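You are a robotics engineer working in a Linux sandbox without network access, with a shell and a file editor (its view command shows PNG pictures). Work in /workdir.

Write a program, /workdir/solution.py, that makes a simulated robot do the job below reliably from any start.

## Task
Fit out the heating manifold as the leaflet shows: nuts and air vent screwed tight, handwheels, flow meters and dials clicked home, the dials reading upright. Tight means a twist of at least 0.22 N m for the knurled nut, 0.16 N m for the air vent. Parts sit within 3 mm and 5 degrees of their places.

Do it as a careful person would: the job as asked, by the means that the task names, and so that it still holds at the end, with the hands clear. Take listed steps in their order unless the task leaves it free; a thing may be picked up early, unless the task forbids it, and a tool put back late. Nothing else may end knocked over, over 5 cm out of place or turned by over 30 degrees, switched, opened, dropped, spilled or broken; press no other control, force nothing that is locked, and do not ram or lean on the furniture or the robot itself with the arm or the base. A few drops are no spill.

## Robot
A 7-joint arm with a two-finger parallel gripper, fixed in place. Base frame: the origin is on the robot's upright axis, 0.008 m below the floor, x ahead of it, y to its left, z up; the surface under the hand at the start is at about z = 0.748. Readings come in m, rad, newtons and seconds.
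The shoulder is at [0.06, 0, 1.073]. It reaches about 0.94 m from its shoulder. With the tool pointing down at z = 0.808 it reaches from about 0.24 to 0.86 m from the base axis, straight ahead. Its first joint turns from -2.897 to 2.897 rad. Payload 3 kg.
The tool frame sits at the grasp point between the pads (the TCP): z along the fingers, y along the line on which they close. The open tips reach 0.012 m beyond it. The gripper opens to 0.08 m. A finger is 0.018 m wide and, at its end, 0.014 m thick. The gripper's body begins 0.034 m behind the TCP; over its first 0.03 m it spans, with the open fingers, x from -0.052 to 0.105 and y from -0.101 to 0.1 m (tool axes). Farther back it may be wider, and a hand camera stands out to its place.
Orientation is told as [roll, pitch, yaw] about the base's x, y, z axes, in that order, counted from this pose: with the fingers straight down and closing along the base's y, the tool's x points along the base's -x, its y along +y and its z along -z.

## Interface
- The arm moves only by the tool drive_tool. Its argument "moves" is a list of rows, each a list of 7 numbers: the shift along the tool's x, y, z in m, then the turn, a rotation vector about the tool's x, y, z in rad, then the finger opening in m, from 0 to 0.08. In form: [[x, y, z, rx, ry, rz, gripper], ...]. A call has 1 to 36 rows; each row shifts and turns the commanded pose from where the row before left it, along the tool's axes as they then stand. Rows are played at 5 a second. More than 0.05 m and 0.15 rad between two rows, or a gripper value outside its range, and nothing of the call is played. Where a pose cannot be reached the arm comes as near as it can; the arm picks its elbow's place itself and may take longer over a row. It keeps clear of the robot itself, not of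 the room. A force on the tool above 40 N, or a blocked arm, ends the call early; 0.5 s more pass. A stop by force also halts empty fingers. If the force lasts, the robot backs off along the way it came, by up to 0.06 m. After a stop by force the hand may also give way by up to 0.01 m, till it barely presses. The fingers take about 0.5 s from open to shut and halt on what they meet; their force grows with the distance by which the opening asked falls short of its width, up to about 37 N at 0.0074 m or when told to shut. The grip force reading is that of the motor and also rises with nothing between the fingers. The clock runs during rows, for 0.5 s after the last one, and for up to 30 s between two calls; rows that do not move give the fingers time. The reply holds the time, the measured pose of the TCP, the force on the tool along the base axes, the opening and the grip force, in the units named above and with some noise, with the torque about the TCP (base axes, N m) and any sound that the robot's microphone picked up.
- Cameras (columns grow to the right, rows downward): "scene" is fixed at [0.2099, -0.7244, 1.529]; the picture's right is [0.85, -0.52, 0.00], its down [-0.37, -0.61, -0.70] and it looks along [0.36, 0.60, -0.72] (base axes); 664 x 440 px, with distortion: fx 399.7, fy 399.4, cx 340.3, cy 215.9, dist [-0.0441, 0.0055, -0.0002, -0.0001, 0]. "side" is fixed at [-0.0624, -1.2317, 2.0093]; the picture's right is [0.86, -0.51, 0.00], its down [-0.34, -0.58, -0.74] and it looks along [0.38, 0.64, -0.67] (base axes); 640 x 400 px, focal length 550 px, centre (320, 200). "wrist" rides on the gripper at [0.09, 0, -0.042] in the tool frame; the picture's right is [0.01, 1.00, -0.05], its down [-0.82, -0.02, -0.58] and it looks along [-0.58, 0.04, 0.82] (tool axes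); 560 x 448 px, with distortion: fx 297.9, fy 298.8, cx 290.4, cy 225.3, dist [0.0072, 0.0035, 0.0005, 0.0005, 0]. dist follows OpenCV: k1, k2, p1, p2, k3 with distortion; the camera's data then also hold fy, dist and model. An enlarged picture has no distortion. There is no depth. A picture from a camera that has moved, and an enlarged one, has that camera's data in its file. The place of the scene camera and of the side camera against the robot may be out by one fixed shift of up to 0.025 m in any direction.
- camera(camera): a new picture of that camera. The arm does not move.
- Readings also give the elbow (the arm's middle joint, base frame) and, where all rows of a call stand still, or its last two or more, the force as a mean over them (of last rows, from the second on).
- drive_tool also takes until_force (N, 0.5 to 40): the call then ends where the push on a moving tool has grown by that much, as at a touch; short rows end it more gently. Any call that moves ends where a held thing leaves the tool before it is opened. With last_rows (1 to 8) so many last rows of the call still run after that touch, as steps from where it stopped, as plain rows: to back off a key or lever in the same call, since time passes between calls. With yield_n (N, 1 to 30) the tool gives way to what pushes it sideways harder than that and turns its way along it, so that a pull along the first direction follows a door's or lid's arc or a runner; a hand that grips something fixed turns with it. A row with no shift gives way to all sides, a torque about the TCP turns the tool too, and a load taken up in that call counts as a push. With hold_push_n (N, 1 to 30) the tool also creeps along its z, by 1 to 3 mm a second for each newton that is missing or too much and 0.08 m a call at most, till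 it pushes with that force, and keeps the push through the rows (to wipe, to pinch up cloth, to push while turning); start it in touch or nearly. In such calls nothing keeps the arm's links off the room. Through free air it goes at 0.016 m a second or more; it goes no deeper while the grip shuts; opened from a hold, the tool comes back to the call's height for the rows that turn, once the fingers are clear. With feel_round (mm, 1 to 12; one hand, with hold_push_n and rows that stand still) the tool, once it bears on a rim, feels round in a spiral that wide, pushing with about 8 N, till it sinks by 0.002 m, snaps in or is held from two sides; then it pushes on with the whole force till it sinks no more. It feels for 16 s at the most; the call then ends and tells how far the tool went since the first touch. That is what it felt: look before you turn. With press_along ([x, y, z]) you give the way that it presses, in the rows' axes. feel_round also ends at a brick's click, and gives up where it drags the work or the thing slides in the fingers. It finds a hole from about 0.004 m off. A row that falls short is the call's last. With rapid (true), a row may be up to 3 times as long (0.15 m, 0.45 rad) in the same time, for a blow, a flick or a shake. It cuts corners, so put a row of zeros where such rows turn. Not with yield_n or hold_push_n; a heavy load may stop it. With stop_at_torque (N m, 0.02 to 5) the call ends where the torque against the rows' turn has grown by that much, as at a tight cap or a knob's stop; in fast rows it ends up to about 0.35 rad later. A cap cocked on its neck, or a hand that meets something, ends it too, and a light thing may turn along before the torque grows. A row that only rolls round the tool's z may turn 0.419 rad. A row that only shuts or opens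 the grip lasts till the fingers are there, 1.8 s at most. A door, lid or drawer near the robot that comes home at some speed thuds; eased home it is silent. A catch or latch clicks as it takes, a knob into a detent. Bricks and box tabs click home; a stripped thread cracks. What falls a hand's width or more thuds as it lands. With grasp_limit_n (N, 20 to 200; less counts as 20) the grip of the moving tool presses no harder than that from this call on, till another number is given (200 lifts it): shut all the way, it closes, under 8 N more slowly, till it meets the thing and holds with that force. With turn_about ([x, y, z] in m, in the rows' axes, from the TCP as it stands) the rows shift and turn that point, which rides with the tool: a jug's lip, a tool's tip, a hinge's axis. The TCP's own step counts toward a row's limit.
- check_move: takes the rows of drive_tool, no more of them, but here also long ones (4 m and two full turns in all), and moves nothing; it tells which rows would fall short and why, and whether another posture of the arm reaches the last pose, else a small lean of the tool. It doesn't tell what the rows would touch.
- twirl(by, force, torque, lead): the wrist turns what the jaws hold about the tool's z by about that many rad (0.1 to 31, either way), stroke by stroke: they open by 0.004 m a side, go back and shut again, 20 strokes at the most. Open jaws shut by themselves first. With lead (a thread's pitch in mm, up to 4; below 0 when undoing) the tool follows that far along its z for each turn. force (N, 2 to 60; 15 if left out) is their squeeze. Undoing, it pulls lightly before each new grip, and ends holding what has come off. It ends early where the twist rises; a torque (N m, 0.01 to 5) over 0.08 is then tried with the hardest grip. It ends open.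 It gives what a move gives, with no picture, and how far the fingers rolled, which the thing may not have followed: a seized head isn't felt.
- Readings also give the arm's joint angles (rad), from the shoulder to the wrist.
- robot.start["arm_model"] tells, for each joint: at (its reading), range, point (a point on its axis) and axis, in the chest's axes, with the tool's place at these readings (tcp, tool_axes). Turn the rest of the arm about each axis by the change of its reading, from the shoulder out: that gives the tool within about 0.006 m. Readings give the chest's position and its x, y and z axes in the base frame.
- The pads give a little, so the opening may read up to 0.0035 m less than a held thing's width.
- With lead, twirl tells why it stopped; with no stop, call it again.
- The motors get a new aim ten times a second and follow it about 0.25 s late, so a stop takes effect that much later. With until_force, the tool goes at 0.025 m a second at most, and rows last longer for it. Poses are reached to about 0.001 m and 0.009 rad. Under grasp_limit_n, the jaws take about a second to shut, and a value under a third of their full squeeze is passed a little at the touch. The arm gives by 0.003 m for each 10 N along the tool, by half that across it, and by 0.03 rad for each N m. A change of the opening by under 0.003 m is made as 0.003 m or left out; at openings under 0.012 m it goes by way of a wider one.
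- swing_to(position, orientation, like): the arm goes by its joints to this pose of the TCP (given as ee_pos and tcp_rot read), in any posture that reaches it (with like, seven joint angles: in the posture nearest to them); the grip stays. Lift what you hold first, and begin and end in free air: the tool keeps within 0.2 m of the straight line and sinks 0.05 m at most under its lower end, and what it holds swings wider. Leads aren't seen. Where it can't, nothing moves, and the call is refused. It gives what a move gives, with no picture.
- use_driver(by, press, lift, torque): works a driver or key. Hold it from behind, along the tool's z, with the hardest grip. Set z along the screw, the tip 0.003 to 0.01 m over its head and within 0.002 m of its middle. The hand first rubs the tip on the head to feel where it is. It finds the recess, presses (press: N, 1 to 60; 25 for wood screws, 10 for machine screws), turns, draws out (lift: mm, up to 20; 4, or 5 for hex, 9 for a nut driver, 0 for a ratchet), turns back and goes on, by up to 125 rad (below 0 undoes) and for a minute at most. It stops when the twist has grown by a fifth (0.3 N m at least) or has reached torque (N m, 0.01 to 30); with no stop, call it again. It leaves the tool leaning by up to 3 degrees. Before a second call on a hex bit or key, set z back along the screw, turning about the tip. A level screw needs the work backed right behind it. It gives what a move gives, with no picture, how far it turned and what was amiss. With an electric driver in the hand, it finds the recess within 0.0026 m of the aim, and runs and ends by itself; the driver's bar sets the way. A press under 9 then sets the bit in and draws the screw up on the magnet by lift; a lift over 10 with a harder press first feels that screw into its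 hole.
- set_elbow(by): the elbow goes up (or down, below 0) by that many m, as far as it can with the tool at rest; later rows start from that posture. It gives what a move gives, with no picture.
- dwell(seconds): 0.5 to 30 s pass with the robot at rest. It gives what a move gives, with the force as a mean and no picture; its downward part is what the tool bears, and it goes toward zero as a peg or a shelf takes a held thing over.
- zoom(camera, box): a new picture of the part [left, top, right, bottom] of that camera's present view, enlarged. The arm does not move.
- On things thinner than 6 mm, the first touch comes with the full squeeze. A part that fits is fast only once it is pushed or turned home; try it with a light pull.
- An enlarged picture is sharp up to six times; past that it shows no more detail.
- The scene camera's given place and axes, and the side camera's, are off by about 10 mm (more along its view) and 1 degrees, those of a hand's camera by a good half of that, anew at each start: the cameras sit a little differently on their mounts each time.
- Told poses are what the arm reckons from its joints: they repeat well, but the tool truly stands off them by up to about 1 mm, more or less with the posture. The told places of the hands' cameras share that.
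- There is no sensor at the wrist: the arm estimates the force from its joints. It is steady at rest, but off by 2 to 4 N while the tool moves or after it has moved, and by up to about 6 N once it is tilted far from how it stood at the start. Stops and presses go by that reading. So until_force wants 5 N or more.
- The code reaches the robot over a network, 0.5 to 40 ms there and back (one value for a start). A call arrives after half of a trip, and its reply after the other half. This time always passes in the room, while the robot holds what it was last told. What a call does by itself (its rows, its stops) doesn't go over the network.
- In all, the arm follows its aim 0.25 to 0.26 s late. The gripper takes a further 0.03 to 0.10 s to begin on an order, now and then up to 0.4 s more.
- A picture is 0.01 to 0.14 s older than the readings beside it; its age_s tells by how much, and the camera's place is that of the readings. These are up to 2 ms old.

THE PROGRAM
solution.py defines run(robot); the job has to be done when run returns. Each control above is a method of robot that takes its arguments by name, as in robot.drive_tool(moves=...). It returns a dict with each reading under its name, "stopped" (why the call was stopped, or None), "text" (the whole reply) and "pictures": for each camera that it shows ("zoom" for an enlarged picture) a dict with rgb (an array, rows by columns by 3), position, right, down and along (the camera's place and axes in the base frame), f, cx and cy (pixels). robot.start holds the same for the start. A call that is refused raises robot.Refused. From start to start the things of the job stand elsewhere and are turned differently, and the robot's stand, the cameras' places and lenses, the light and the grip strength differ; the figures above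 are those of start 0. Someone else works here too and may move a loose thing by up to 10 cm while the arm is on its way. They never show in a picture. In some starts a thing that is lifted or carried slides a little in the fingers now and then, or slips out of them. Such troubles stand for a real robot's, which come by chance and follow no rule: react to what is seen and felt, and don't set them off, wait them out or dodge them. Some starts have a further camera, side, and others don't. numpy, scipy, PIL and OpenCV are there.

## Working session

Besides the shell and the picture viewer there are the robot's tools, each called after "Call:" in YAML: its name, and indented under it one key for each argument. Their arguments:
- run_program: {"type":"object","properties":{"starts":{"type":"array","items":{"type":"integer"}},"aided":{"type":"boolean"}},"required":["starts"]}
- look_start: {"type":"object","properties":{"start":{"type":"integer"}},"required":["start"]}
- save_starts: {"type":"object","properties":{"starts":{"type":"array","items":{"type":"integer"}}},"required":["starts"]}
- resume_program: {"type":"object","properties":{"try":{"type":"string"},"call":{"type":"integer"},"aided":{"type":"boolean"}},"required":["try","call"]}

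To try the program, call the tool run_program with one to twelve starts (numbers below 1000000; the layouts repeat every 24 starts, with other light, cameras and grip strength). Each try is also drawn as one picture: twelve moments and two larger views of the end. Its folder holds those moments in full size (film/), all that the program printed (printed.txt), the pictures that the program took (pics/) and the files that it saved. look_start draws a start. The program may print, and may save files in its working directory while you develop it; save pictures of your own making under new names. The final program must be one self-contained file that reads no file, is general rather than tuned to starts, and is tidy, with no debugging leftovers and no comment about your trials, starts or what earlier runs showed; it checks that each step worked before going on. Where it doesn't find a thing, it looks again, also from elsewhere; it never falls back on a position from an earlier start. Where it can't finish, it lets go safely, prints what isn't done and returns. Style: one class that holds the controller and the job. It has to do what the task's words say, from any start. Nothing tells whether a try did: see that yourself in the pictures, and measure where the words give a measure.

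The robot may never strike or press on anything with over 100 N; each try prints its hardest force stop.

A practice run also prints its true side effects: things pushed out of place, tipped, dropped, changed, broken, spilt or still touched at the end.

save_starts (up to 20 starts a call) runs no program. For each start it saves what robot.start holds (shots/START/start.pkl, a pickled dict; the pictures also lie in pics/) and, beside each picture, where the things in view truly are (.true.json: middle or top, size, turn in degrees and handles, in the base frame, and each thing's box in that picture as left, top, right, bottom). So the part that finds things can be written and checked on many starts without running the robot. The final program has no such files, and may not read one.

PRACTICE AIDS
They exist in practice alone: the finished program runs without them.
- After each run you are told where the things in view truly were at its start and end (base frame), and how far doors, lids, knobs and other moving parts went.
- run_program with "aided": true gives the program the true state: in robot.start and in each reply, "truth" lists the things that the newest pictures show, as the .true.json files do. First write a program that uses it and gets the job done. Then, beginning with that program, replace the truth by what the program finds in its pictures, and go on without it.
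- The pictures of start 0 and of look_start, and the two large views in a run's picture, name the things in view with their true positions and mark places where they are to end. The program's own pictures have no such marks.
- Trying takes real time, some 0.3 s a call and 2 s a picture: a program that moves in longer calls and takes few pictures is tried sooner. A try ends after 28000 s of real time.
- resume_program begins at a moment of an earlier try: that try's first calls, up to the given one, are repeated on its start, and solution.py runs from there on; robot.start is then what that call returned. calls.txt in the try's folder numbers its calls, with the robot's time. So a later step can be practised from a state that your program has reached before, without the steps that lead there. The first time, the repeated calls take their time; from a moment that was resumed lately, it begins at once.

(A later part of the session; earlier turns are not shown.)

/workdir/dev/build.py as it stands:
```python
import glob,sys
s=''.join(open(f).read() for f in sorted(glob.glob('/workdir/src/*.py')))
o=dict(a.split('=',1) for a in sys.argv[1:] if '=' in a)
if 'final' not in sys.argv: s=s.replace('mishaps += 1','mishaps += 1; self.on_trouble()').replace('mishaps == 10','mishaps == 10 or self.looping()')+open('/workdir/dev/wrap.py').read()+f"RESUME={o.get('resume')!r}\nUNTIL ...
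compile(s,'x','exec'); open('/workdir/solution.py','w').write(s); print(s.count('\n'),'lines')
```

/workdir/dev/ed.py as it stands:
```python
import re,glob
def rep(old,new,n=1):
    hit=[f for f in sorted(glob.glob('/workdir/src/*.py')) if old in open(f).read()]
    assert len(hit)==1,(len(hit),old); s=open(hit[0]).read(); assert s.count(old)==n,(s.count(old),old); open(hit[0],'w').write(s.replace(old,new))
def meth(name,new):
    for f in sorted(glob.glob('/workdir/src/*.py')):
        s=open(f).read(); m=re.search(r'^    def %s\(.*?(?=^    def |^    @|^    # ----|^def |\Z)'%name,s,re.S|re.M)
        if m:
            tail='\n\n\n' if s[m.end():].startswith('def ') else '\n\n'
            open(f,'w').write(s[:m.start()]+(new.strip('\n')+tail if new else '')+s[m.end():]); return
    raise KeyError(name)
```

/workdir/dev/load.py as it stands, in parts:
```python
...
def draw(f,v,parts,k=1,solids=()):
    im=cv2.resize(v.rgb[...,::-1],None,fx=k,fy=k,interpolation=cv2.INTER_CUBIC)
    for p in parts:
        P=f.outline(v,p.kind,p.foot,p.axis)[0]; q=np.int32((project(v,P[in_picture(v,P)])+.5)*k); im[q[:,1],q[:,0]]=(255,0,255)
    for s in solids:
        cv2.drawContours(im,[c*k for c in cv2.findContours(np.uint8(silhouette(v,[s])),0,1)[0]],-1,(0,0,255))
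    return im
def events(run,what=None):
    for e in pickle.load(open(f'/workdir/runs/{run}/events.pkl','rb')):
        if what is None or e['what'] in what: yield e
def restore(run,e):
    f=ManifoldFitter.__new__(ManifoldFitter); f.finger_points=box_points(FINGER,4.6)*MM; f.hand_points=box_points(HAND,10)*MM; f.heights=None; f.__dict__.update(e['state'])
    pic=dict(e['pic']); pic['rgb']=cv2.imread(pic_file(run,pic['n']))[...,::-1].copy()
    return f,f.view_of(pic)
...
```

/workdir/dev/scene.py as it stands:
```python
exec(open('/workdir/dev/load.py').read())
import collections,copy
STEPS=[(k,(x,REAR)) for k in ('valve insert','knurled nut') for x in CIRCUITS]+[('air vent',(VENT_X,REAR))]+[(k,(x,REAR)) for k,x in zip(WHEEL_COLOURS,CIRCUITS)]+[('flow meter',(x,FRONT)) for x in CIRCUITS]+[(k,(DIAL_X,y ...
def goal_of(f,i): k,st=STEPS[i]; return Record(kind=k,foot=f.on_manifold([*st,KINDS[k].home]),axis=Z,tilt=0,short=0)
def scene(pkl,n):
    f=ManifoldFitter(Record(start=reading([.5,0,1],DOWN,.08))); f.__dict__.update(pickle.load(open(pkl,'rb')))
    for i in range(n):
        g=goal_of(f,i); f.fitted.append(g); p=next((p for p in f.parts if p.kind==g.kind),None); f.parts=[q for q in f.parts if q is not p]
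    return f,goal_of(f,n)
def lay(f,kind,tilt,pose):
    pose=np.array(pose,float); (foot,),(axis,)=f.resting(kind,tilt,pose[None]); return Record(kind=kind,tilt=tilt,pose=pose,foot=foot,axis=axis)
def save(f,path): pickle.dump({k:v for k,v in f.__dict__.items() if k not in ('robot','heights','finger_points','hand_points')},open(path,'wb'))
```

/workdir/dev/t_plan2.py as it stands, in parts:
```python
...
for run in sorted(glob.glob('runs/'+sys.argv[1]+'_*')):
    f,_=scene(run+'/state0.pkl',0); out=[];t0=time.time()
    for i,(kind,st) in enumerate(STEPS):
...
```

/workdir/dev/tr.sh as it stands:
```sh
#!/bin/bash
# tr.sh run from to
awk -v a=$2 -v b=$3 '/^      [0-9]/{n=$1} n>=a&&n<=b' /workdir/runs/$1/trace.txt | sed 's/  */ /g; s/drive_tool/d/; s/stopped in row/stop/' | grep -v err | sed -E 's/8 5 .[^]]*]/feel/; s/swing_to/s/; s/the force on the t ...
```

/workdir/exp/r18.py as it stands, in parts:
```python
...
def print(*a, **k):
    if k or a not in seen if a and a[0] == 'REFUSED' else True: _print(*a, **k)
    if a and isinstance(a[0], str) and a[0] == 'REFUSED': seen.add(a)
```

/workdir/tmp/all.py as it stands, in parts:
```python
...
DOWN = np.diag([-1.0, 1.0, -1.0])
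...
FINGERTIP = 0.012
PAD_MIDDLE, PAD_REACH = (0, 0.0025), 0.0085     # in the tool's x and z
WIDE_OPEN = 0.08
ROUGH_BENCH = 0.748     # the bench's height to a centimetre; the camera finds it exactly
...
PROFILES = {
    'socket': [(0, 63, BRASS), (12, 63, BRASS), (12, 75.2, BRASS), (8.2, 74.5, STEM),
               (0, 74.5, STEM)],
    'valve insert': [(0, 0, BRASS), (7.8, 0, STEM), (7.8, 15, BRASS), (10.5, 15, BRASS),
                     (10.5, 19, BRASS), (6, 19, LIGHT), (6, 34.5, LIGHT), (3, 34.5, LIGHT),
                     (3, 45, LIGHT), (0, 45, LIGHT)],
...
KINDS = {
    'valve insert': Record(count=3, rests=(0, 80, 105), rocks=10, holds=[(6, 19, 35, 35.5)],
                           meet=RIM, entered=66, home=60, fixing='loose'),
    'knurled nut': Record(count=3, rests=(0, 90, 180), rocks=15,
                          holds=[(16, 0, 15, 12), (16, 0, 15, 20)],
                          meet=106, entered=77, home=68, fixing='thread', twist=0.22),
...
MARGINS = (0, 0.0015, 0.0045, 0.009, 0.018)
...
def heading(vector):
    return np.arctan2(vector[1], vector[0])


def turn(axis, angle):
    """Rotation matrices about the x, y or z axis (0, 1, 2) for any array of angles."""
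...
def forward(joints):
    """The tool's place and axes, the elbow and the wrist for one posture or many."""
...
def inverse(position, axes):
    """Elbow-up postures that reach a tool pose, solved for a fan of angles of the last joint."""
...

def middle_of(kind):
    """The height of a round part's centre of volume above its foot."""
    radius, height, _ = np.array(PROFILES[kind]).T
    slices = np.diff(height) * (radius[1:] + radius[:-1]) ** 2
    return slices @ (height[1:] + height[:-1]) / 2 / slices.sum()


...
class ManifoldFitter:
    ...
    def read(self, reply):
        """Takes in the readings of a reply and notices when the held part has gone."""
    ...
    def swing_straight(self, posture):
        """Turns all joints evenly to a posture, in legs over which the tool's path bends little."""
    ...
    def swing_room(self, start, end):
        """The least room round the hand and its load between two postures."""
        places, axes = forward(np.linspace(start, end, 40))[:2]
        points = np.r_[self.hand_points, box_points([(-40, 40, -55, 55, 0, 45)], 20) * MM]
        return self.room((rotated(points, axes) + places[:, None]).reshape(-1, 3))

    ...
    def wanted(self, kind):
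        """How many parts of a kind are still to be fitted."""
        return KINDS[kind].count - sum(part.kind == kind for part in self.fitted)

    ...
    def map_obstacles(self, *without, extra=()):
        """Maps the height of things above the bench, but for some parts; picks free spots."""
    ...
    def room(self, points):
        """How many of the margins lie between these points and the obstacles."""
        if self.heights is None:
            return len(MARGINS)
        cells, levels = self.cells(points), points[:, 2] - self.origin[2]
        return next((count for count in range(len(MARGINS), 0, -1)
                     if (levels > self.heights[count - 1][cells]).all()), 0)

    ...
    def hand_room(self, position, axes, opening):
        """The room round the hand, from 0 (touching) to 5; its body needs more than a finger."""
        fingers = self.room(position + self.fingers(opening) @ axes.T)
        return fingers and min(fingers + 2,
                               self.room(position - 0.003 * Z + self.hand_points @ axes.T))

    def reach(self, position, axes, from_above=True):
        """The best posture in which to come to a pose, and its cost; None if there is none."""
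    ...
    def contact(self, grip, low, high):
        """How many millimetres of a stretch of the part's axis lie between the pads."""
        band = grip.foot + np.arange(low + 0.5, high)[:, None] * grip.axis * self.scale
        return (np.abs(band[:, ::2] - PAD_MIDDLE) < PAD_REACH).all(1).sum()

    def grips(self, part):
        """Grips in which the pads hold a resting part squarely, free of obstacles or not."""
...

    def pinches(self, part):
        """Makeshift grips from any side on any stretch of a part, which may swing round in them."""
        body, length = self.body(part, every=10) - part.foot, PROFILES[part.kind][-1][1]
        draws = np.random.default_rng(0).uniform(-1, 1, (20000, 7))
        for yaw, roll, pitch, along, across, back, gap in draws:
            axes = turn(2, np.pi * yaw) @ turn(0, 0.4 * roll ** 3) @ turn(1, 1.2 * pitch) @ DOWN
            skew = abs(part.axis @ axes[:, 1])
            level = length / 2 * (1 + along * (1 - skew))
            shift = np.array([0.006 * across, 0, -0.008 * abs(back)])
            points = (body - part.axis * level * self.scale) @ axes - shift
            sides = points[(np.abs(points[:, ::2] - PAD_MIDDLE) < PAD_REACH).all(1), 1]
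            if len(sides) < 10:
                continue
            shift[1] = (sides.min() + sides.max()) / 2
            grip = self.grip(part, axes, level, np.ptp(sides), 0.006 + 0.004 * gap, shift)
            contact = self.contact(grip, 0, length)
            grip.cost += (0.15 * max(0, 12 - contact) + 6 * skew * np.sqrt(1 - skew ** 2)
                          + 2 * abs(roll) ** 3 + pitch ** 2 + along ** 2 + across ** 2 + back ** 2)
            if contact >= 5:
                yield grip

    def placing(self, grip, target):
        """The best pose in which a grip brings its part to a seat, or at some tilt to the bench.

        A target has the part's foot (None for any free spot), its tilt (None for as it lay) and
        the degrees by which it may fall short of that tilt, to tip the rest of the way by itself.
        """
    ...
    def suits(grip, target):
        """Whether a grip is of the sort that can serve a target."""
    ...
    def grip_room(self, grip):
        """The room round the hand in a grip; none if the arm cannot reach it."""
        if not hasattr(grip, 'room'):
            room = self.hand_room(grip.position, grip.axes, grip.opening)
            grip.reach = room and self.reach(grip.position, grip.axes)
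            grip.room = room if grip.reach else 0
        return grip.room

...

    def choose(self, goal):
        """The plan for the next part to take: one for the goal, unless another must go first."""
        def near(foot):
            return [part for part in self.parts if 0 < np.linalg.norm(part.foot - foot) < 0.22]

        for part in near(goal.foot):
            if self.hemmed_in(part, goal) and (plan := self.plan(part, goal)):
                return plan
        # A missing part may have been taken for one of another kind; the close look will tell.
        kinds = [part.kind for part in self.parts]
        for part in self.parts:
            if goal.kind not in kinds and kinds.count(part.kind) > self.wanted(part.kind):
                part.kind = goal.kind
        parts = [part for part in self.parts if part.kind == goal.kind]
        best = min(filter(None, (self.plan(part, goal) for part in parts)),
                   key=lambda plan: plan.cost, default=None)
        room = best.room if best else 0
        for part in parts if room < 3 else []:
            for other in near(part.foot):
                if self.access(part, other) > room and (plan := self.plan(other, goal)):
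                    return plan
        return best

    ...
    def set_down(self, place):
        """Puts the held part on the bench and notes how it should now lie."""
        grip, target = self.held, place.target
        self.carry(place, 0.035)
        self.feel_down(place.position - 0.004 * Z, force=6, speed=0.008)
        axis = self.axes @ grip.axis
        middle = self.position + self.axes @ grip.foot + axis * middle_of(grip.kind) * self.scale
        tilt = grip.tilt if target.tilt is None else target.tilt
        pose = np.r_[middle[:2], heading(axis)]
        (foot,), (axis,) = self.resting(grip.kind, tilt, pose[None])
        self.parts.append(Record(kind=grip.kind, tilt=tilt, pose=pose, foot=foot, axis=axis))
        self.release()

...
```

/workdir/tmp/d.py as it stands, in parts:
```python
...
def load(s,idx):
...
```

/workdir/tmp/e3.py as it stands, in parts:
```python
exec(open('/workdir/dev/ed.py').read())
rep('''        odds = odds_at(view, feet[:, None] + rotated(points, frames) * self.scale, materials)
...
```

```bash
cd /workdir && cat > tmp/e1.py <<'E'
exec(open('/workdir/dev/ed.py').read())
meth('pinches','''
    def pinches(self, part):
        """Makeshift grips from any side on any stretch of a part, which may swing round in them."""
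        random, length = np.random.default_rng(0), PROFILES[part.kind][-1][1]
        body, attitudes = self.body(part, every=10), []
        for yaw, roll, pitch in random.uniform(-1, 1, (10000, 3)) * [np.pi, 0.75, 1.2]:
            axes = turn(2, yaw) @ turn(0, roll * abs(roll)) @ turn(1, pitch) @ DOWN
            near = body.mean(0) + 0.006 * (Z - axes[:, 2])
            if self.room(near + self.hand_points @ axes.T) and len(inverse(near, axes)):
                attitudes.append((axes, 5 * roll ** 2 + 0.7 * pitch ** 2))
        for (axes, cost), (along, across, back, gap) in zip(itertools.cycle(attitudes),
                                                            random.uniform(-1, 1, (15000, 4))):
            skew = abs(part.axis @ axes[:, 1])
            level = length / 2 * (1 + along * (1 - skew ** 2))
            shift = np.array([0.006 * across, 0, -0.008 * abs(back)])
            points = (body - part.foot - part.axis * level * self.scale) @ axes - shift
            sides = points[between_pads(points), 1]
            if len(sides) >= 10:
                shift[1] = (sides.min() + sides.max()) / 2
                grip = self.grip(part, axes, level, np.ptp(sides), 0.006 + 0.004 * gap, shift)
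                contact = self.contact(grip, 0, length)
                grip.cost += (cost + 0.15 * max(0, 12 - contact) + 6 * skew * np.sqrt(1 - skew ** 2)
                              + along ** 2 + across ** 2 + back ** 2)
                if contact >= 5:
                    yield grip
''')
rep('return (np.abs(band[:, ::2] - PAD_MIDDLE) < PAD_REACH).all(1).sum()','return between_pads(band).sum()')
rep("PAD_MIDDLE, PAD_REACH = (0, 0.0025), 0.0085     # in the tool's x and z\n",'')
rep('''def middle_of(kind):''','''def between_pads(points):
    """Which points, given in the tool frame, the pads meet as they close."""
    return (np.abs(points[:, ::2] - [0, 0.0025]) < 0.0085).all(1)


def middle_of(kind):''')
E
python tmp/e1.py;  cat > tmp/t1.py <<'E'
exec(open('/workdir/dev/scene.py').read())
f,_=scene('runs/050_start71/end.pkl',0); goal=goal_of(f,14); p=f.parts[0]
f.map_obstacles(); t=time.time()
for g in f.pinches(p):
    if f.grip_room(g): print(g.room,np.degrees(Rotation.from_matrix(g.axes@DOWN).as_euler('ZXY')),'%.0f %.0f %.0f'%(g.level,g.width*1000,g.opening*1000),g.foot*1000,'%.1f'%g.cost)
print('t',time.time()-t)
E
python tmp/t1.py | sort -r | awk 'NR<=12; END{print NR}'; cat dev/t_feas.py; ls shots; python dev/build.py resume=/workdir/runs/050_start71/state14.pkl
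```

```text
t 3.3796322345733643
4 [ 77.   -27.58 -10.21] 34 39 59 [ 9.63 11.87 36.57] 8.6
3 [-91.    23.69   4.87] 35 43 52 [ -3.57 -11.41  37.39] 7.0
3 [-118.61   27.28   23.91] 22 44 61 [ -5.37 -13.84  32.22] 7.7
3 [-109.63   28.7    23.53] 33 43 62 [-10.81 -14.13  31.6 ] 7.1
3 [ 85.88 -23.92   0.94] 35 42 58 [-2.24 11.56 38.03] 7.4
3 [ 77.   -27.58 -10.21] 34 44 62 [ 4.47 13.99 31.36] 6.8
3 [ 77.   -27.58 -10.21] 34 41 56 [ 5.37 12.7  37.13] 8.2
3 [ 77.   -27.58 -10.21] 29 44 63 [ 1.96 13.99 31.88] 6.9
3 [ 77.   -27.58 -10.21] 26 44 62 [ 8.54 13.99 30.88] 7.6
3 [ 77.   -27.58 -10.21] 26 44 61 [ 8.2  13.99 30.25] 6.7
3 [ 77.   -27.58 -10.21] 20 44 63 [ 3.9  13.99 31.12] 6.7
67
exec(open('/workdir/dev/load.py').read())
import collections
STEPS=[('valve insert',x,REAR) for x in CIRCUITS]+[('knurled nut',x,REAR) for x in CIRCUITS]+[('air vent',VENT_X,REAR)]+[(k,x,REAR) for k,x in zip(WHEEL_COLOURS,CIRCUITS)]+[('flow meter',x,FRONT) for x in CIRCUITS]+[(k,DIAL_X,y) for k,y in zip(DIALS,(REAR,FRONT))]
def world(s):
    f=ManifoldFitter(Record(start=reading([.5,0,1],DOWN,.08))); f.__dict__.update(pickle.load(open(f'tmp/world{s}.pkl','rb')))
    f.parts=[p for k in KINDS for p in sorted((p for p in f.parts if p.kind==k),key=lambda p:-p.edges)[:KINDS[k].count]]
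    return f
def scatter(f,p,rs,hard=True):
    f.map_obstacles(p)
    while 1:
        w=[rs.uniform(-500,500),rs.uniform(80 if hard else -220,250),0]; pose=np.r_[f.on_manifold(w)[:2],rs.uniform(0,6.3)]
        (ft,),(ax,)=f.resting(p.kind,p.tilt,pose[None]); p.pose,p.foot,p.axis=pose,ft,ax
        if np.hypot(*pose[:2])<.94 and not f.heights[2][f.cells(f.body(p))].any(): return np.int32(w[:2])
def best(f,p):
    f.map_obstacles(p); b=0
    for g in sorted(f.grips(p),key=lambda g:g.cost):
        r=min(f.room(g.position+f.fingers(g.opening)@g.axes.T)+2,5)
        if r>max(b,2): r=min(r,f.room(g.position-.003*Z+f.hand_points@g.axes.T))
        else: continue
        if r>b and f.reach(g.position,g.axes): b=r
        if b>=4: break
    return b
if __name__=='__main__':
  for seed in range(int(sys.argv[1]),int(sys.argv[2])):
    rs=np.random.default_rng(seed); f=world(seed%12); i=rs.integers(15); kind=STEPS[i][0]; i=[s[0] for s in STEPS].index(kind)
    p=[p for p in f.parts if p.kind==kind][0]; w=scatter(f,p,rs); allp=list(f.parts)
    f.fitted=[Record(kind=k,foot=f.on_manifold([x,y,KINDS[k].home]),axis=Z) for k,x,y in STEPS[:i]]; f.parts=[q for q in allp if f.wanted(q.kind)]
    a=best(f,p)
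    if a<4:
        f.parts=[p]; b=best(f,p); f.fitted=[]; c=best(f,p)
        print(seed,kind[:5],w,'r%.2f'%np.hypot(*p.pose[:2]),'turn',a,'alone',b,'early+alone',c,flush=True)
0
1
10
11
2
24
25
26
27
28
29
3
30
31
32
33
34
35
4
5
6
7
8
9
1571 lines
```

Call:
resume_program:
  try: "050_start71"
  call: 385

```text
start 71: the program ran to its end; ended at 1278 s after 73 calls; force stops 0; side effects: none; picture: runs/051_start71/film.png
truly, at the start (base frame, m): valve insert middle [0.553, 0.174, 0.771], turned -46.0 degrees; valve insert middle [0.719, 0.094, 0.771], turned -148.0 degrees; valve insert middle [0.544, 0.235, 0.771], turned 88.0 degrees; knurled nut middle [0.76, 0.288, 0.756], turned 174.0 degrees; knurled nut middle [0.493, -0.511, 0.756], turned 64.0 degrees; knurled nut middle [0.765, 0.16, 0.756], turned -101.0 degrees; blue handwheel middle [0.589, -0.337, 0.76], turned -33.0 degrees; green handwheel middle [0.533, -0.245, 0.76], turned -91.0 degrees; yellow handwheel middle [0.485, 0.027, 0.76], turned -92.0 degrees; flow meter middle [0.788, -0.446, 0.76], turned -79.0 degrees; flow meter middle [0.769, -0.061, 0.76], turned 63.0 degrees; flow meter middle [0.778, -0.374, 0.76], turned -163.0 degrees; pressure gauge middle [0.573, 0.327, 0.768], turned 149.0 degrees; dial thermometer middle [0.892, -0.221, 0.768], turned -32.0 degrees; air vent middle [0.506, -0.33, 0.765], turned -152.0 degrees
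truly, at the end (base frame, m): valve insert middle [0.667, 0.017, 0.831], turned -16.0 degrees; valve insert middle [0.669, -0.101, 0.831], turned -150.0 degrees; valve insert middle [0.668, -0.042, 0.831], turned 104.0 degrees; knurled nut middle [0.667, 0.018, 0.823], turned -101.0 degrees; knurled nut middle [0.668, -0.042, 0.823], turned 48.0 degrees; knurled nut middle [0.669, -0.101, 0.823], turned -16.0 degrees; blue handwheel middle [0.667, 0.018, 0.854], turned -117.0 degrees; green handwheel middle [0.668, -0.042, 0.854], turned -138.0 degrees; yellow handwheel middle [0.669, -0.101, 0.854], turned -115.0 degrees; flow meter middle [0.589, -0.043, 0.836], turned -108.0 degrees; flow meter middle [0.59, -0.103, 0.836], turned -128.0 degrees; flow meter middle [0.588, 0.016, 0.836], turned 123.0 degrees; pressure gauge middle [0.666, 0.079, 0.828], turned -90.0 degrees; dial thermometer middle [0.892, -0.221, 0.768], turned -32.0 degrees; air vent middle [0.67, -0.163, 0.836], turned 59.0 degrees; meter block middle [0.721, -0.317, 0.758], turned -131.0 degrees
trouble 0 the arm found no free way
trouble 19 the arm found no free way
trouble 45 the arm found no free way
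trouble 72 the arm found no free way
Stopped because the arm found no free way. Not fitted: thermometer.
|T fitted 14 t 1278 real 171 cpu 70 yaw -89.5
```

```bash
cd /workdir && cat > tmp/t1.py <<'E'
exec(open('/workdir/dev/scene.py').read())
f,_=scene('runs/050_start71/state14.pkl',0); goal=goal_of(f,14); p=f.parts[0]
pl=f.choose(goal); g=pl.grip
print(g.room,np.degrees(Rotation.from_matrix(g.axes@DOWN).as_euler('ZXY')),g.reach.posture,f.joints)
f.map_obstacles(p); q=g.reach.posture
print(f.swing_room(q,q),f.swing_room(f.joints,f.joints),[f.swing_room(a,a) for a in np.linspace(f.joints,q,20)])
pos,ax=forward(q)[:2]; print(pos,[f.hand_room(a,ax,g.opening) for a in np.linspace(pos,g.position,10)])
E
python tmp/t1.py; dev/tr.sh 050_start66 343 353 170 | grep -v 'camera' | head -20
```

```text
3 [ 77.   -27.58 -10.21] [-0.56  1.03  0.47  1.05 -0.24  0.67 -1.63] [ 0.14  0.34 -0.01  1.97  0.    0.84 -0.76]
2 5 [5, 5, 5, 5, 5, 5, 5, 5, 5, 5, 5, 4, 3, 2, 0, 0, 0, 0, 0, 2]
[ 0.89 -0.22  0.94] [5, 5, 5, 5, 5, 5, 5, 4, 4, 3]
 343 1186.4 d 12 [22.9 0. 13.8 0. 0. 0. ] 7 > [538.8 -0.2 835.7] F [1.0, -1.0, 4.2] Mz 0.19 o 0.0138 32.2 stop 12: touch
 foot [ 0.1 -40.5 60.2] True
 344 1187.7 d 4 [ 0.1 6.3 -0.1 0. 0. 0. ] 6 > [538.4 -0.3 835.8] F [1.0, -1.2, 3.8] Mz 0.18 o 0.0138 32.0 stop 4: touch
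 foot [ 0.5 -40.7 60.3] True
 345 1188.8 d 3 [-0.2 -0.2 0.3 0. 0. 0. ] > [538.8 -0.2 835.8] F [0.9, -1.8, 3.1] Mz 0.04 o 0.0138 31.7 
 346 1190.2 d 4 [ 0. -6. 0. 0. 0. 0.] 6 > [539.7 -1. 835.8] F [0.7, -1.8, 3.5] Mz 0.23 o 0.0138 32.2 stop 4: touch
 foot [ 0.7 -40. 60.3] True
 347 1191.3 d 3 [ 0.1 1.2 -0.2 0. 0. 0. ] > [539.2 -0.5 835.8] F [1.7, -1.6, 3.4] Mz 0.3 o 0.0138 31.7 
 feels 0 [ 0.5 -40.2 60.3]
 348 1193.9 d 15 [15.3 -0.5 9.3 0. 0. 0. ] 28 > [539. -0.6 834.5] F [2.2, -0.7, 1.5] Mz 0.12 o 0.0138 32.0 stop 10: touch
 foot [ 0.3 -40.1 59. ] True
 349 1195.0 d 2 [0. 0. 0. 0. 0. 0.] > [539.4 -0.1 834.4] F [1.4, -0.8, 3.2] Mz 0.23 o 0.0267 0.1 
 350 1197.2 d 8 [-104.3 0.2 -62.2 0. 0. 0. ] > [539.3 -0. 955.5] F [0.4, -1.1, 2.1] Mz 0.02 o 0.0267 0.0 
STEP 12 flow meter (60, -40) after call 350 t 1197.2
 TROUBLE the arm found no free way [ 4.7 -45.9 224.6]
 351 1199.0 s [-1.7, 0.53, 1.24, 2.74, -0.85, -0.3, -0.52] 0.03 > [534.8 -37.6 943. ] F [0.8, 0.6, 1.8] Mz -0.11 o 0.0267 0.0 
 352 1201.0 s [-1.11, 0.19, 0.76, 2.71, -0.55, -0.19, -1.44] 0.28 > [534.6 -79.9 894.2] F [-0.7, -1.5, 0.6] Mz 0.09 o 0.0267 0.1 
 353 1203.2 s [-0.51, -0.17, 0.27, 2.67, -0.28, -0.08, -2.33] 0.07 > [ 573.4 -99.4 1033.9] F [-0.3, -2.7, -1.0] Mz 0.14 o 0.0267 0.0 
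```

```bash
cd /workdir && cat > tmp/t1.py <<'E'
exec(open('/workdir/dev/scene.py').read())
f,_=scene('runs/050_start66/state12.pkl',0); goal=goal_of(f,12)
pl=f.choose(goal); g=pl.grip
print(g.room,np.degrees(Rotation.from_matrix(g.axes@DOWN).as_euler('ZXY')),g.position,g.reach.posture,f.joints)
f.map_obstacles(pl.part); posture=q=g.reach.posture
start, middle = f.joints, (f.joints + posture) / 2
lift = np.array([0, -0.3, 0, 0, 0, 0, 0])
near = np.array([heading(forward(middle)[3]), -0.1, 0, 2.2, 0, 0.9, middle[6]])
for d in [[], [middle + lift / 2], [middle + lift], [near],[start + lift, posture + lift], [start + lift, near, posture + lift]]:
    st=[start]+d+[q]
    print(' '.join(''.join(str(f.swing_room(a,a)) for a in np.linspace(*l,20)) for l in itertools.pairwise(st)))
E
python tmp/t1.py
```

```text
4 [161.01  15.8   15.36] [ 0.72 -0.04  0.76] [ 0.67  0.58 -0.74  1.9   0.05  0.63 -2.84] [-1.7   0.83  1.24  2.74 -0.85 -0.3  -0.52]
53000000000000000045
55300000000000000000 00000000000000003455
55300000000000000000 00000000000000014555
54100000000003555555 55555555555555555555
55555555555555555555 54300000000000455555 55555555555555555555
55555555555555555555 55434212224555555555 55555555555555555555 55555555555555555555
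```

```bash
cd /workdir && cat > tmp/e1.py <<'E'
exec(open('/workdir/dev/ed.py').read())
meth('try_swing','''
    def try_swing(self, posture):
        """Goes to a posture by the joints, by a higher or nearer way if the direct one is tight."""
        leaving, arriving = self.ways_out(self.joints), self.ways_out(posture)
        start, end = [self.joints, *leaving][-1], [posture, *arriving][-1]
        middle, lift = (start + end) / 2, np.array([0, -0.3, 0, 0, 0, 0, 0])
        near = np.array([heading(forward(middle)[3]), -0.1, 0, 2.2, 0, 0.9, middle[6]])
        detours = [[], [middle + lift / 2], [middle + lift], [near], [near + lift],
                   [start + lift, end + lift], [start + lift, near + lift],
                   [near + lift, end + lift], [start + lift, near + lift, end + lift]]
        for least, detour in itertools.product((5, 4, 3), detours):
            if min(map(self.swing_room, [start, *detour], [*detour, end])) >= least:
                before = self.joints
                with contextlib.suppress(self.robot.Refused):
                    for joints in [*leaving, *detour, *arriving, posture]:
                        self.swing_straight(joints)
                    return True
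                if self.joints is not before:
                    break
        return False

    def ways_out(self, posture):
        """If the hand is hemmed in at a posture, a like one nearer to the base; else none."""
        if self.swing_room(posture, posture) == len(MARGINS):
            return []
        position, axes = forward(posture)[:2]
        nearer = inverse(position * [0.88, 0.88, 1] + 0.03 * Z, axes)
        return sorted(nearer, key=lambda other: np.abs(other - posture).max())[:1]
''')
E
cp -r src tmp/src_v7; python tmp/e1.py; cat > dev/t_swing.py <<'E'
exec(open('/workdir/dev/scene.py').read())
class Ref(Exception): pass
ns={}; exec(''.join(open(f).read() for f in sorted(glob.glob('/workdir/tmp/src_v7/*.py'))),ns)
rng=np.random.default_rng(0); N=collections.Counter()
for run in sorted(glob.glob('runs/050_*')):
    f,_=scene(run+'/state0.pkl',0); f.robot.Refused=Ref; Q=[]; S=[]
    for p in f.parts:
        f.map_obstacles(p); G=list(f.grips(p)); rng.shuffle(G)
        G=list(itertools.islice((g for g in G if f.grip_room(g)>=2),4)); Q+=[g.reach.posture for g in G]
        i=[s[0] for s in STEPS].index(p.kind); goal=goal_of(f,i)
        for g in G:
            for t in (goal,Record(foot=None,tilt=0,short=0)):
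                if f.suits(g,t) and (pl:=f.placing(g,t)): S.append(pl.posture)
    f.fitted=[goal_of(f,i) for i in range(14)]; f.map_obstacles()
    for _ in range(60):
        a,b=Q[rng.integers(len(Q))],S[rng.integers(len(S))]; f.joints=a; L=[]; f.swing_straight=L.append
        old=ns['ManifoldFitter'].try_swing(f,b); L.clear(); new=f.try_swing(b); N[old,new,len(L)]+=1
        for q in (a,b):
            for w in f.ways_out(q): N['out',round(np.abs(w-q).max(),1),f.swing_room(q,q),f.swing_room(q,w)]+=1
for k in N: print(k,N[k])
E
python dev/t_swing.py
```

```text
(True, True, 1) 465
(True, True, 2) 234
(True, True, 3) 21
('out', np.float64(0.3), 3, 3) 3
('out', np.float64(0.4), 3, 3) 6
('out', np.float64(0.3), 4, 4) 8
('out', np.float64(0.7), 4, 4) 1
('out', np.float64(0.5), 3, 3) 2
('out', np.float64(0.6), 3, 3) 1
('out', np.float64(0.4), 4, 4) 9
('out', np.float64(0.5), 4, 3) 1
('out', np.float64(0.5), 4, 4) 11
```

```bash
cd /workdir && cat > tmp/e1.py <<'E'
exec(open('/workdir/dev/ed.py').read())
meth('try_swing','''
    def try_swing(self, posture):
        """Goes to a posture by the joints, by a higher or nearer way if the direct one is tight."""
        end, lift = self.drawn_in(posture), np.array([0, -0.3, 0, 0, 0, 0, 0])
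        for least, detour in itertools.product((5, 4, 3), range(8)):
            start = self.drawn_in(self.joints)
            middle = (start + end) / 2
            near = np.array([heading(forward(middle)[3]), -0.1, 0, 2.2, 0, 0.9, middle[6]])
            detours = [[], [middle + lift / 2], [middle + lift], [near], [start + lift, end + lift],
                       [near + lift], [start + lift, near, end + lift],
                       [start + lift, near + lift, end + lift]]
            stops = [start, *detours[detour], end]
            if min(map(self.swing_room, stops, stops[1:])) >= least:
                with contextlib.suppress(self.robot.Refused):
                    for last, joints in itertools.pairwise([self.joints, *stops, posture]):
                        if joints is not last:
                            self.swing_straight(joints)
                    return True
        return False
''')
meth('ways_out','''
    def drawn_in(self, posture):
        """A posture itself or, if the hand is hemmed in there, a like one nearer to the base."""
        if self.swing_room(posture, posture) == len(MARGINS):
            return posture
        position, axes = forward(posture)[:2]
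        return min(inverse(position * [0.88, 0.88, 1] + 0.03 * Z, axes),
                   key=lambda other: np.abs(other - posture).max(), default=posture)
''')
E
python tmp/e1.py; cat > tmp/t1.py <<'E'
exec(open('/workdir/dev/scene.py').read())
for r,n in (('66',12),('71',14)):
    f,_=scene(f'runs/050_start{r}/state{n}.pkl',0); goal=goal_of(f,n); f.robot.Refused=KeyError
    pl=f.choose(goal); f.map_obstacles(pl.part); f.swing_straight=lambda q:print(q,forward(q)[0]); print(f.try_swing(pl.grip.reach.posture))
E
python tmp/t1.py;  python dev/build.py resume=/workdir/runs/050_start71/state14.pkl
```

```text
[-1.7   0.53  1.24  2.74 -0.85 -0.3  -0.52] [ 0.53 -0.04  0.94]
[-0.22 -0.4   0.    2.2   0.    0.9  -1.68] [ 0.56 -0.11  1.24]
[ 0.67  0.28 -0.74  1.9   0.05  0.63 -2.84] [ 0.74 -0.03  1.08]
[ 0.67  0.58 -0.74  1.9   0.05  0.63 -2.84] [ 0.72 -0.04  0.93]
True
[-0.49  0.45  0.5   1.83 -0.4   0.7  -1.  ] [ 0.75 -0.03  0.98]
[-1.12  0.86  1.    1.69 -0.81  0.56 -1.25] [ 0.78 -0.19  0.97]
[-0.56  1.03  0.47  1.05 -0.24  0.67 -1.63] [ 0.89 -0.22  0.94]
True
1582 lines
```

Call:
resume_program:
  try: "050_start71"
  call: 385

```text
start 71: the program ran to its end; ended at 1187 s after 41 calls; force stops 0; side effects: none; picture: runs/052_start71/film.png
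truly, at the start (base frame, m): valve insert middle [0.553, 0.174, 0.771], turned -46.0 degrees; valve insert middle [0.719, 0.094, 0.771], turned -148.0 degrees; valve insert middle [0.544, 0.235, 0.771], turned 88.0 degrees; knurled nut middle [0.76, 0.288, 0.756], turned 174.0 degrees; knurled nut middle [0.493, -0.511, 0.756], turned 64.0 degrees; knurled nut middle [0.765, 0.16, 0.756], turned -101.0 degrees; blue handwheel middle [0.589, -0.337, 0.76], turned -33.0 degrees; green handwheel middle [0.533, -0.245, 0.76], turned -91.0 degrees; yellow handwheel middle [0.485, 0.027, 0.76], turned -92.0 degrees; flow meter middle [0.788, -0.446, 0.76], turned -79.0 degrees; flow meter middle [0.769, -0.061, 0.76], turned 63.0 degrees; flow meter middle [0.778, -0.374, 0.76], turned -163.0 degrees; pressure gauge middle [0.573, 0.327, 0.768], turned 149.0 degrees; dial thermometer middle [0.892, -0.221, 0.768], turned -32.0 degrees; air vent middle [0.506, -0.33, 0.765], turned -152.0 degrees
truly, at the end (base frame, m): knurled nut middle [0.667, 0.018, 0.823], turned -101.0 degrees; knurled nut middle [0.668, -0.042, 0.823], turned 48.0 degrees; knurled nut middle [0.669, -0.101, 0.823], turned -16.0 degrees; blue handwheel middle [0.667, 0.018, 0.854], turned -117.0 degrees; green handwheel middle [0.668, -0.042, 0.854], turned -138.0 degrees; yellow handwheel middle [0.669, -0.101, 0.854], turned -115.0 degrees; flow meter middle [0.589, -0.043, 0.836], turned -108.0 degrees; flow meter middle [0.59, -0.103, 0.836], turned -128.0 degrees; flow meter middle [0.588, 0.016, 0.836], turned 123.0 degrees; pressure gauge middle [0.666, 0.079, 0.828], turned -90.0 degrees; dial thermometer middle [0.587, 0.078, 0.828], turned -89.0 degrees; air vent middle [0.67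, -0.163, 0.836], turned 59.0 degrees; valve block middle [0.678, 0.326, 0.758], turned -134.0 degrees; leaflet middle [0.92, 0.046, 0.878], turned -85.0 degrees
|Ts fitted 15 t 1187 real 67 cpu 11 yaw -89.5
```

```bash
cd /workdir && cat > tmp/t1.py <<'E'
exec(open('/workdir/dev/scene.py').read())
ims=[]
for run,n in (('050_start63',158),('050_start69',366),('050_start71',198),('050_start71',309)):
    e=min(events(run,['inspect']),key=lambda e:abs(e['pic']['n']-n)); f,v=restore(run,e); t=f.target
    print(run,e['pic']['n'],t.kind,t.tilt,t.foot,getattr(t,'edges',0),getattr(t,'colours',0),getattr(t,'evidence',0))
    ims.append(draw(f,v,[t]))
cv2.imwrite('tmp/a.png',np.vstack([np.hstack(ims[:2]),np.hstack(ims[2:])]))
E
python tmp/t1.py; dev/tr.sh 050_start71 196 202 170;  dev/tr.sh 050_start71 220 230 170 | grep 'inspect\|plan'
```

```text
050_start63 158 pressure gauge 90 [ 0.74 -0.07  0.77] 0.7845339135665331 3.60763767673906 894.0133207530705
050_start69 366 thermometer 90 [ 0.2  -0.29  0.75] 0.5940463907808367 5.877291933760782 9727.075916061272
050_start71 198 green handwheel 0 [ 0.53 -0.24  0.75] 1.1845517620156865 2.571259603653106 2707.0192986286443
050_start71 309 flow meter 99 [ 0.24 -0.32  0.76] 0.799737212239867 2.457578592730646 1775.6757658050478
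 196 688.6 d 2 [0. 0. 0. 0. 0. 0.] > [ 533.5 -244.7 943.9] F [-0.9, -1.9, -0.6] Mz 0.06 o 0.0467 0.0 
 197 690.3 d 6 [-35.2 -4.4 89.5 0. 0. 0. ] > [ 540.7 -210.1 854.4] F [-0.2, -1.5, 0.7] Mz 0.01 o 0.0467 0.0 
 198 690.3 camera wrist >
 inspect green handwheel 0 moved [-0.5 -0.5 0. ] e1.04 c4.6 7
 plan green handwheel [204.3 -98.5 0. ] room 5 pitch 0 level 12 to seat
 199 692.6 d 5 [35.7 4.9 -0.1 0. 0. 0. ] > [ 532.5 -245.7 854.5] F [-1.2, -2.0, 1.1] Mz 0.01 o 0.0467 0.0 
 200 696.9 d 19 [ 0. 0. 91.6 0. 0. 0. ] 10 > [ 533.2 -245.1 763.3] F [-1.4, -1.0, -0.1] Mz 0.15 o 0.0467 0.1 
 201 698.0 d 2 [0. 0. 0. 0. 0. 0.] > [ 533.1 -245.1 763.4] F [-1.5, -1.0, -0.1] Mz 0.15 o 0.0 19.9 
 202 699.1 d 2 [0. 0. 0. 0. 0. 0.] > [ 533.2 -245.1 762.9] F [-1.0, -0.5, -0.1] Mz 0.11 o 0.0471 0.0 
 TROUBLE the fingers did not close on the green handwheel [204.2 -98. 14.3]
 inspect green handwheel 0 moved [0.3 0. 0. ] e1.18 c4.7 7
 plan green handwheel [ 274.6 -161.8 0. ] room 5 pitch 0 level 12 to seat
```

View /workdir/tmp/a.png

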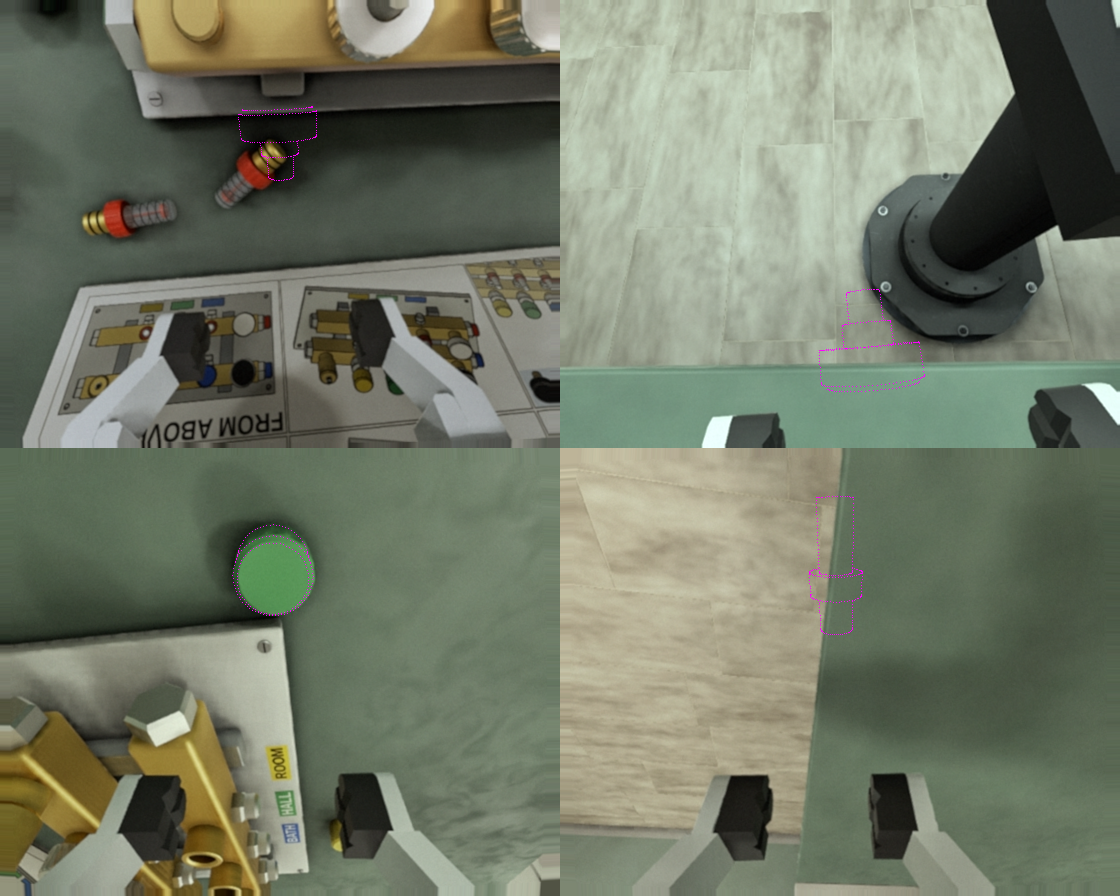

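```bash
cd /workdir && cat > tmp/e1.py <<'E'
exec(open('/workdir/dev/ed.py').read())
rep('''        # A missing part may have been taken for one of another kind; the close look will tell.
        kinds = [part.kind for part in self.parts]
        for part in self.parts:
            if goal.kind not in kinds and kinds.count(part.kind) > self.wanted(part.kind):
                part.kind = goal.kind
''','')
rep('''        for part in near(goal.foot):
''','''        self.review_surplus(goal.kind)
        for part in near(goal.foot):
''')
rep('''    def choose(self, goal):''','''    def review_surplus(self, needed):
        """Where a kind was seen too often, either the needed part was mistaken or nothing is there."""
        missing = all(part.kind != needed for part in self.parts)
        for kind in KINDS:
            alike = [part for part in self.parts if part.kind == kind]
            if len(alike) <= self.wanted(kind):
                continue
            worst = min(alike, key=lambda part: part.edges)
            if missing:
                for part in alike:
                    part.kind = needed
            elif worst.edges < 0.85:
                self.parts = [part for part in self.parts if part is not worst]

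    def choose(self, goal):''')
rep('"""Where a kind was seen too often, either the needed part was mistaken or nothing is there."""','"""Of a kind that was seen too often, one is the needed part mistaken, or none at all."""')
rep('''self.parts.append(Record(kind=grip.kind, tilt=tilt, pose=pose, foot=foot, axis=axis))''','''self.parts += [Record(kind=grip.kind, tilt=tilt, pose=pose, foot=foot, axis=axis, edges=1)]''')
E
python tmp/e1.py; sed -i 's/foot=foot,axis=axis)$/foot=foot,axis=axis,edges=1)/' dev/scene.py; cat > tmp/t1.py <<'E'
exec(open('/workdir/dev/scene.py').read())
E=collections.defaultdict(list)
for r in glob.glob('runs/0[345]*/state0.pkl'):
    for p in pickle.load(open(r,'rb'))['parts']: E[p.kind,p.tilt].append(p.edges)
for k in sorted(E): print(k,len(E[k]),np.sort(E[k])[:4],'%.2f'%np.median(E[k]))
E
python tmp/t1.py; python dev/build.py
```

```text
('air vent', 90) 32 [0.97 0.97 0.98 0.99] 1.08
('blue handwheel', 0) 32 [1.13 1.13 1.14 1.18] 1.24
('flow meter', 99) 96 [0.87 0.87 0.89 0.89] 1.01
('green handwheel', 0) 32 [1.03 1.14 1.16 1.17] 1.22
('knurled nut', 0) 96 [1.21 1.22 1.23 1.23] 1.38
('pressure gauge', 0) 30 [0.97 0.98 0.98 1.03] 1.19
('pressure gauge', 59) 2 [1.09 1.1 ] 1.10
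('pressure gauge', 90) 1 [0.78] 0.78
('thermometer', 0) 32 [1.06 1.1  1.12 1.13] 1.19
('valve insert', 0) 96 [0.95 0.99 0.99 1.  ] 1.09
('yellow handwheel', 0) 32 [1.14 1.17 1.17 1.18] 1.24
1592 lines
```

Call:
save_starts:
  starts: [263]

```text
shots/263: start.pkl, pics/000_scene.true.json, pics/000_wrist.true.json, pics/000_side.true.json
```

```bash
cd /workdir && python -c "
import json,glob
for f in glob.glob('shots/263/pics/*.true.json'):
    d=json.load(open(f)); d=d if isinstance(d,list) else d.get('things',d)
    print(f,[t['name'] for t in d])
    for t in d:
        if 'side' in f and t['name'] not in ('valve insert','knurled nut') and 'wheel' not in t['name']: print('  ',t)
"; cat dev/t_survey.py | head -30
```

```text
shots/263/pics/000_wrist.true.json ['valve insert', 'valve insert', 'valve insert', 'knurled nut', 'knurled nut', 'knurled nut', 'blue handwheel', 'green handwheel', 'yellow handwheel', 'flow meter', 'flow meter', 'flow meter', 'pressure gauge', 'dial thermometer', 'air vent']
shots/263/pics/000_side.true.json ['valve insert', 'valve insert', 'valve insert', 'knurled nut', 'knurled nut', 'knurled nut', 'blue handwheel', 'green handwheel', 'yellow handwheel', 'flow meter', 'flow meter', 'flow meter', 'pressure gauge', 'dial thermometer', 'air vent']
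   {'name': 'flow meter', 'centre': [0.788, -0.446, 0.76], 'size': [0.024, 0.024, 0.055], 'yaw': -79.0, 'tilt': 99, 'foot_top_z': [0.742, 0.778], 'box': [361, 133, 374, 143]}
   {'name': 'flow meter', 'centre': [0.769, -0.061, 0.76], 'size': [0.024, 0.024, 0.055], 'yaw': 63.0, 'tilt': 99, 'foot_top_z': [0.742, 0.778], 'box': [275, 194, 288, 213]}
   {'name': 'flow meter', 'centre': [0.778, -0.374, 0.76], 'size': [0.024, 0.024, 0.055], 'yaw': -163.0, 'tilt': 99, 'foot_top_z': [0.742, 0.778], 'box': [346, 145, 363, 154]}
   {'name': 'pressure gauge', 'centre': [0.573, 0.327, 0.768], 'size': [0.044, 0.044, 0.039], 'yaw': 149.0, 'tilt': 0, 'foot_top_z': [0.749, 0.788], 'box': [188, 342, 216, 369]}
   {'name': 'dial thermometer', 'centre': [0.892, -0.221, 0.768], 'size': [0.044, 0.044, 0.039], 'yaw': -32.0, 'tilt': 0, 'foot_top_z': [0.749, 0.788], 'box': [282, 145, 298, 162]}
   {'name': 'air vent', 'centre': [0.506, -0.33, 0.765], 'size': [0.032, 0.032, 0.054], 'yaw': -152.0, 'tilt': 90, 'foot_top_z': [0.749, 0.78], 'box': [419, 187, 443, 201]}
shots/263/pics/000_scene.true.json ['valve insert', 'valve insert', 'valve insert', 'knurled nut', 'knurled nut', 'knurled nut', 'blue handwheel', 'green handwheel', 'yellow handwheel', 'flow meter', 'flow meter', 'flow meter', 'pressure gauge', 'dial thermometer', 'air vent']
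exec(open('/workdir/dev/load.py').read())
L=[];W={}
for s in map(int,sys.argv[1:]):
    lg=pickle.load(open(f'runs/009_start{s}/log.pkl','rb')); t0=time.time()
    f=ManifoldFitter(Record(start=dict(reading(lg[0]['p'],lg[0]['R'],.08),pictures={'scene':lg[0],'wrist':lg[1]})))
    seq=iter((2,5,6,9,8,7,3,4)); V=[]
    def visit(*a):
        l=lg[next(seq)]; f.read(reading(l['p'],l['R'],l['opening'],l['q'])); V.append(f.view_of(l)); return V[-1]
    f.visit=visit; f.rise=lambda:None; mf=f.match_faces; ev=[]
    def m2(*a): r=mf(*a); ev.append(int(r.evidence/1000)); return r
    f.match_faces=m2
    ov=f.find_manifold(); S=f.calibrate(ov); order=f.read_labels(f.remount(ov)); e=f.adjust(S,lg[-1]['p'][2]-.012,1e-4); t1=time.time()
    f.fixtures=[f.on_manifold(box_corners(b)) for b in MANIFOLD]; f.survey(overview=ov)
    T=[]
    for l in lg:
        for t in l.get('truth') or []:
            if not any(np.allclose(o['centre'],t['centre'],atol=.003) for o in T): T.append(t)
    out=[];used=[];Q=[]
    for t in T:
        c=np.array(t['centre'][:2])
        if kind_of(t) in KINDS:
            cs=[(np.linalg.norm((p.foot+p.axis*PROFILES[p.kind][-1][1]/2*f.scale)[:2]-c)*1000,i) for i,p in enumerate(f.parts)]; d,i=min(cs); p=f.parts[i]
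            if d<10: used.append(i)
            if d>2 or p.kind!=kind_of(t) or abs(p.tilt-t['tilt'])>3: out.append(f"{t['name']} {d:.1f} as {p.kind} {p.tilt}")
            else: Q.append((d,p.evidence,p.colours,p.edges))
        else: out.append('%s %.1f'%(t['name'][:5],min(np.linalg.norm((b[:,:2].max(0)+b[:,:2].min(0))/2-c)*1000 for b in f.blocks+f.fixtures[-1:])))
    out+=[f'EXTRA {p.kind} {p.tilt} {p.evidence:.0f} {p.colours:.1f} {p.edges:.2f}' for i,p in enumerate(f.parts) if i not in used]
    print(s,ev,[o[0] for o in order],'%.3f rms %.2f'%(f.scale*1000,e.std()),len(f.blocks),out,np.min(Q,0)[1:],'%.0f+%.0fs'%(t1-t0,time.time()-t1),flush=True)
    L+=[draw(f,v,f.parts,1,f.blocks+f.fixtures[-1:]) for v in (V[-2],ov,V[-1])]
    pickle.dump({k:getattr(f,k) for k in 'origin frame scale mount fixtures blocks parts'.split()},open(f'tmp/world{s%24}.pkl','wb'))
```

```bash
cd /workdir && cat > tmp/t1.py <<'E'
exec(open('/workdir/dev/scene.py').read())
D=collections.defaultdict(list)
for r in sorted(glob.glob('runs/0[2345]*/state0.pkl')):
    s=pickle.load(open(r,'rb')); n=int(r.split('start')[1].split('/')[0])
    if int(r[5:8])>=24: D[n%24].append((r[5:8],n,s))
for k in sorted(D):
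    print(k,' | '.join('%d %s s%.3f'%(n,np.int32(s['fixtures'][-1][:2,:2]*1000).ravel().tolist(),s['scale']*1000) for r,n,s in D[k]))
E
python tmp/t1.py
```

```text
0 72 [836, 69, 794, -369] s1.001 | 96 [836, 66, 795, -370] s1.000
1 97 [841, 288, 902, -106] s0.938
2 50 [864, 248, 887, -175] s1.052 | 74 [861, 247, 885, -175] s1.051
3 51 [613, 637, 921, 330] s1.031 | 75 [613, 638, 923, 332] s1.034
4 52 [852, 270, 809, -127] s0.971 | 76 [851, 271, 810, -127] s0.967
5 53 [835, 388, 874, -20] s1.036 | 77 [833, 385, 873, -23] s1.033
6 54 [835, 284, 863, -127] s0.972 | 78 [836, 282, 864, -128] s0.970
7 55 [801, 393, 820, -31] s0.981 | 79 [801, 395, 819, -32] s0.978
8 56 [678, -439, 403, -772] s0.933 | 80 [682, -436, 407, -772] s0.935 | 104 [687, -427, 404, -771] s0.934
9 57 [893, 158, 851, -258] s0.922 | 81 [893, 154, 852, -259] s0.921
10 58 [854, 149, 843, -278] s0.991 | 82 [852, 148, 842, -282] s0.987
11 59 [536, 666, 842, 423] s0.983 | 83 [536, 664, 850, 426] s0.994
12 36 [824, 273, 815, -144] s0.960 | 60 [823, 272, 811, -148] s0.958
13 37 [855, 215, 867, -174] s0.960 | 61 [856, 215, 868, -174] s0.963
14 38 [795, 123, 792, -321] s1.080 | 62 [795, 122, 792, -323] s1.077
15 15 [783, 212, 831, -214] s0.923 | 39 [784, 214, 830, -213] s0.926 | 63 [783, 212, 828, -215] s0.925
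16 40 [840, 386, 817, -2] s1.078 | 64 [841, 385, 818, 0] s1.079
17 41 [789, 32, 798, -397] s0.941 | 65 [787, 31, 795, -400] s0.936
18 18 [799, 295, 780, -95] s0.989 | 42 [798, 297, 780, -95] s0.991 | 66 [798, 296, 781, -97] s0.989
19 43 [861, 306, 858, -90] s1.046 | 67 [860, 308, 858, -87] s1.047
20 44 [813, 398, 814, 5] s0.978 | 68 [813, 397, 813, 2] s0.978
21 45 [884, 228, 843, -202] s1.061 | 69 [885, 229, 842, -203] s1.058
22 46 [871, 217, 886, -202] s0.951 | 70 [871, 210, 882, -208] s0.951
23 47 [807, 240, 846, -165] s0.989 | 71 [806, 240, 849, -196] s0.989
```

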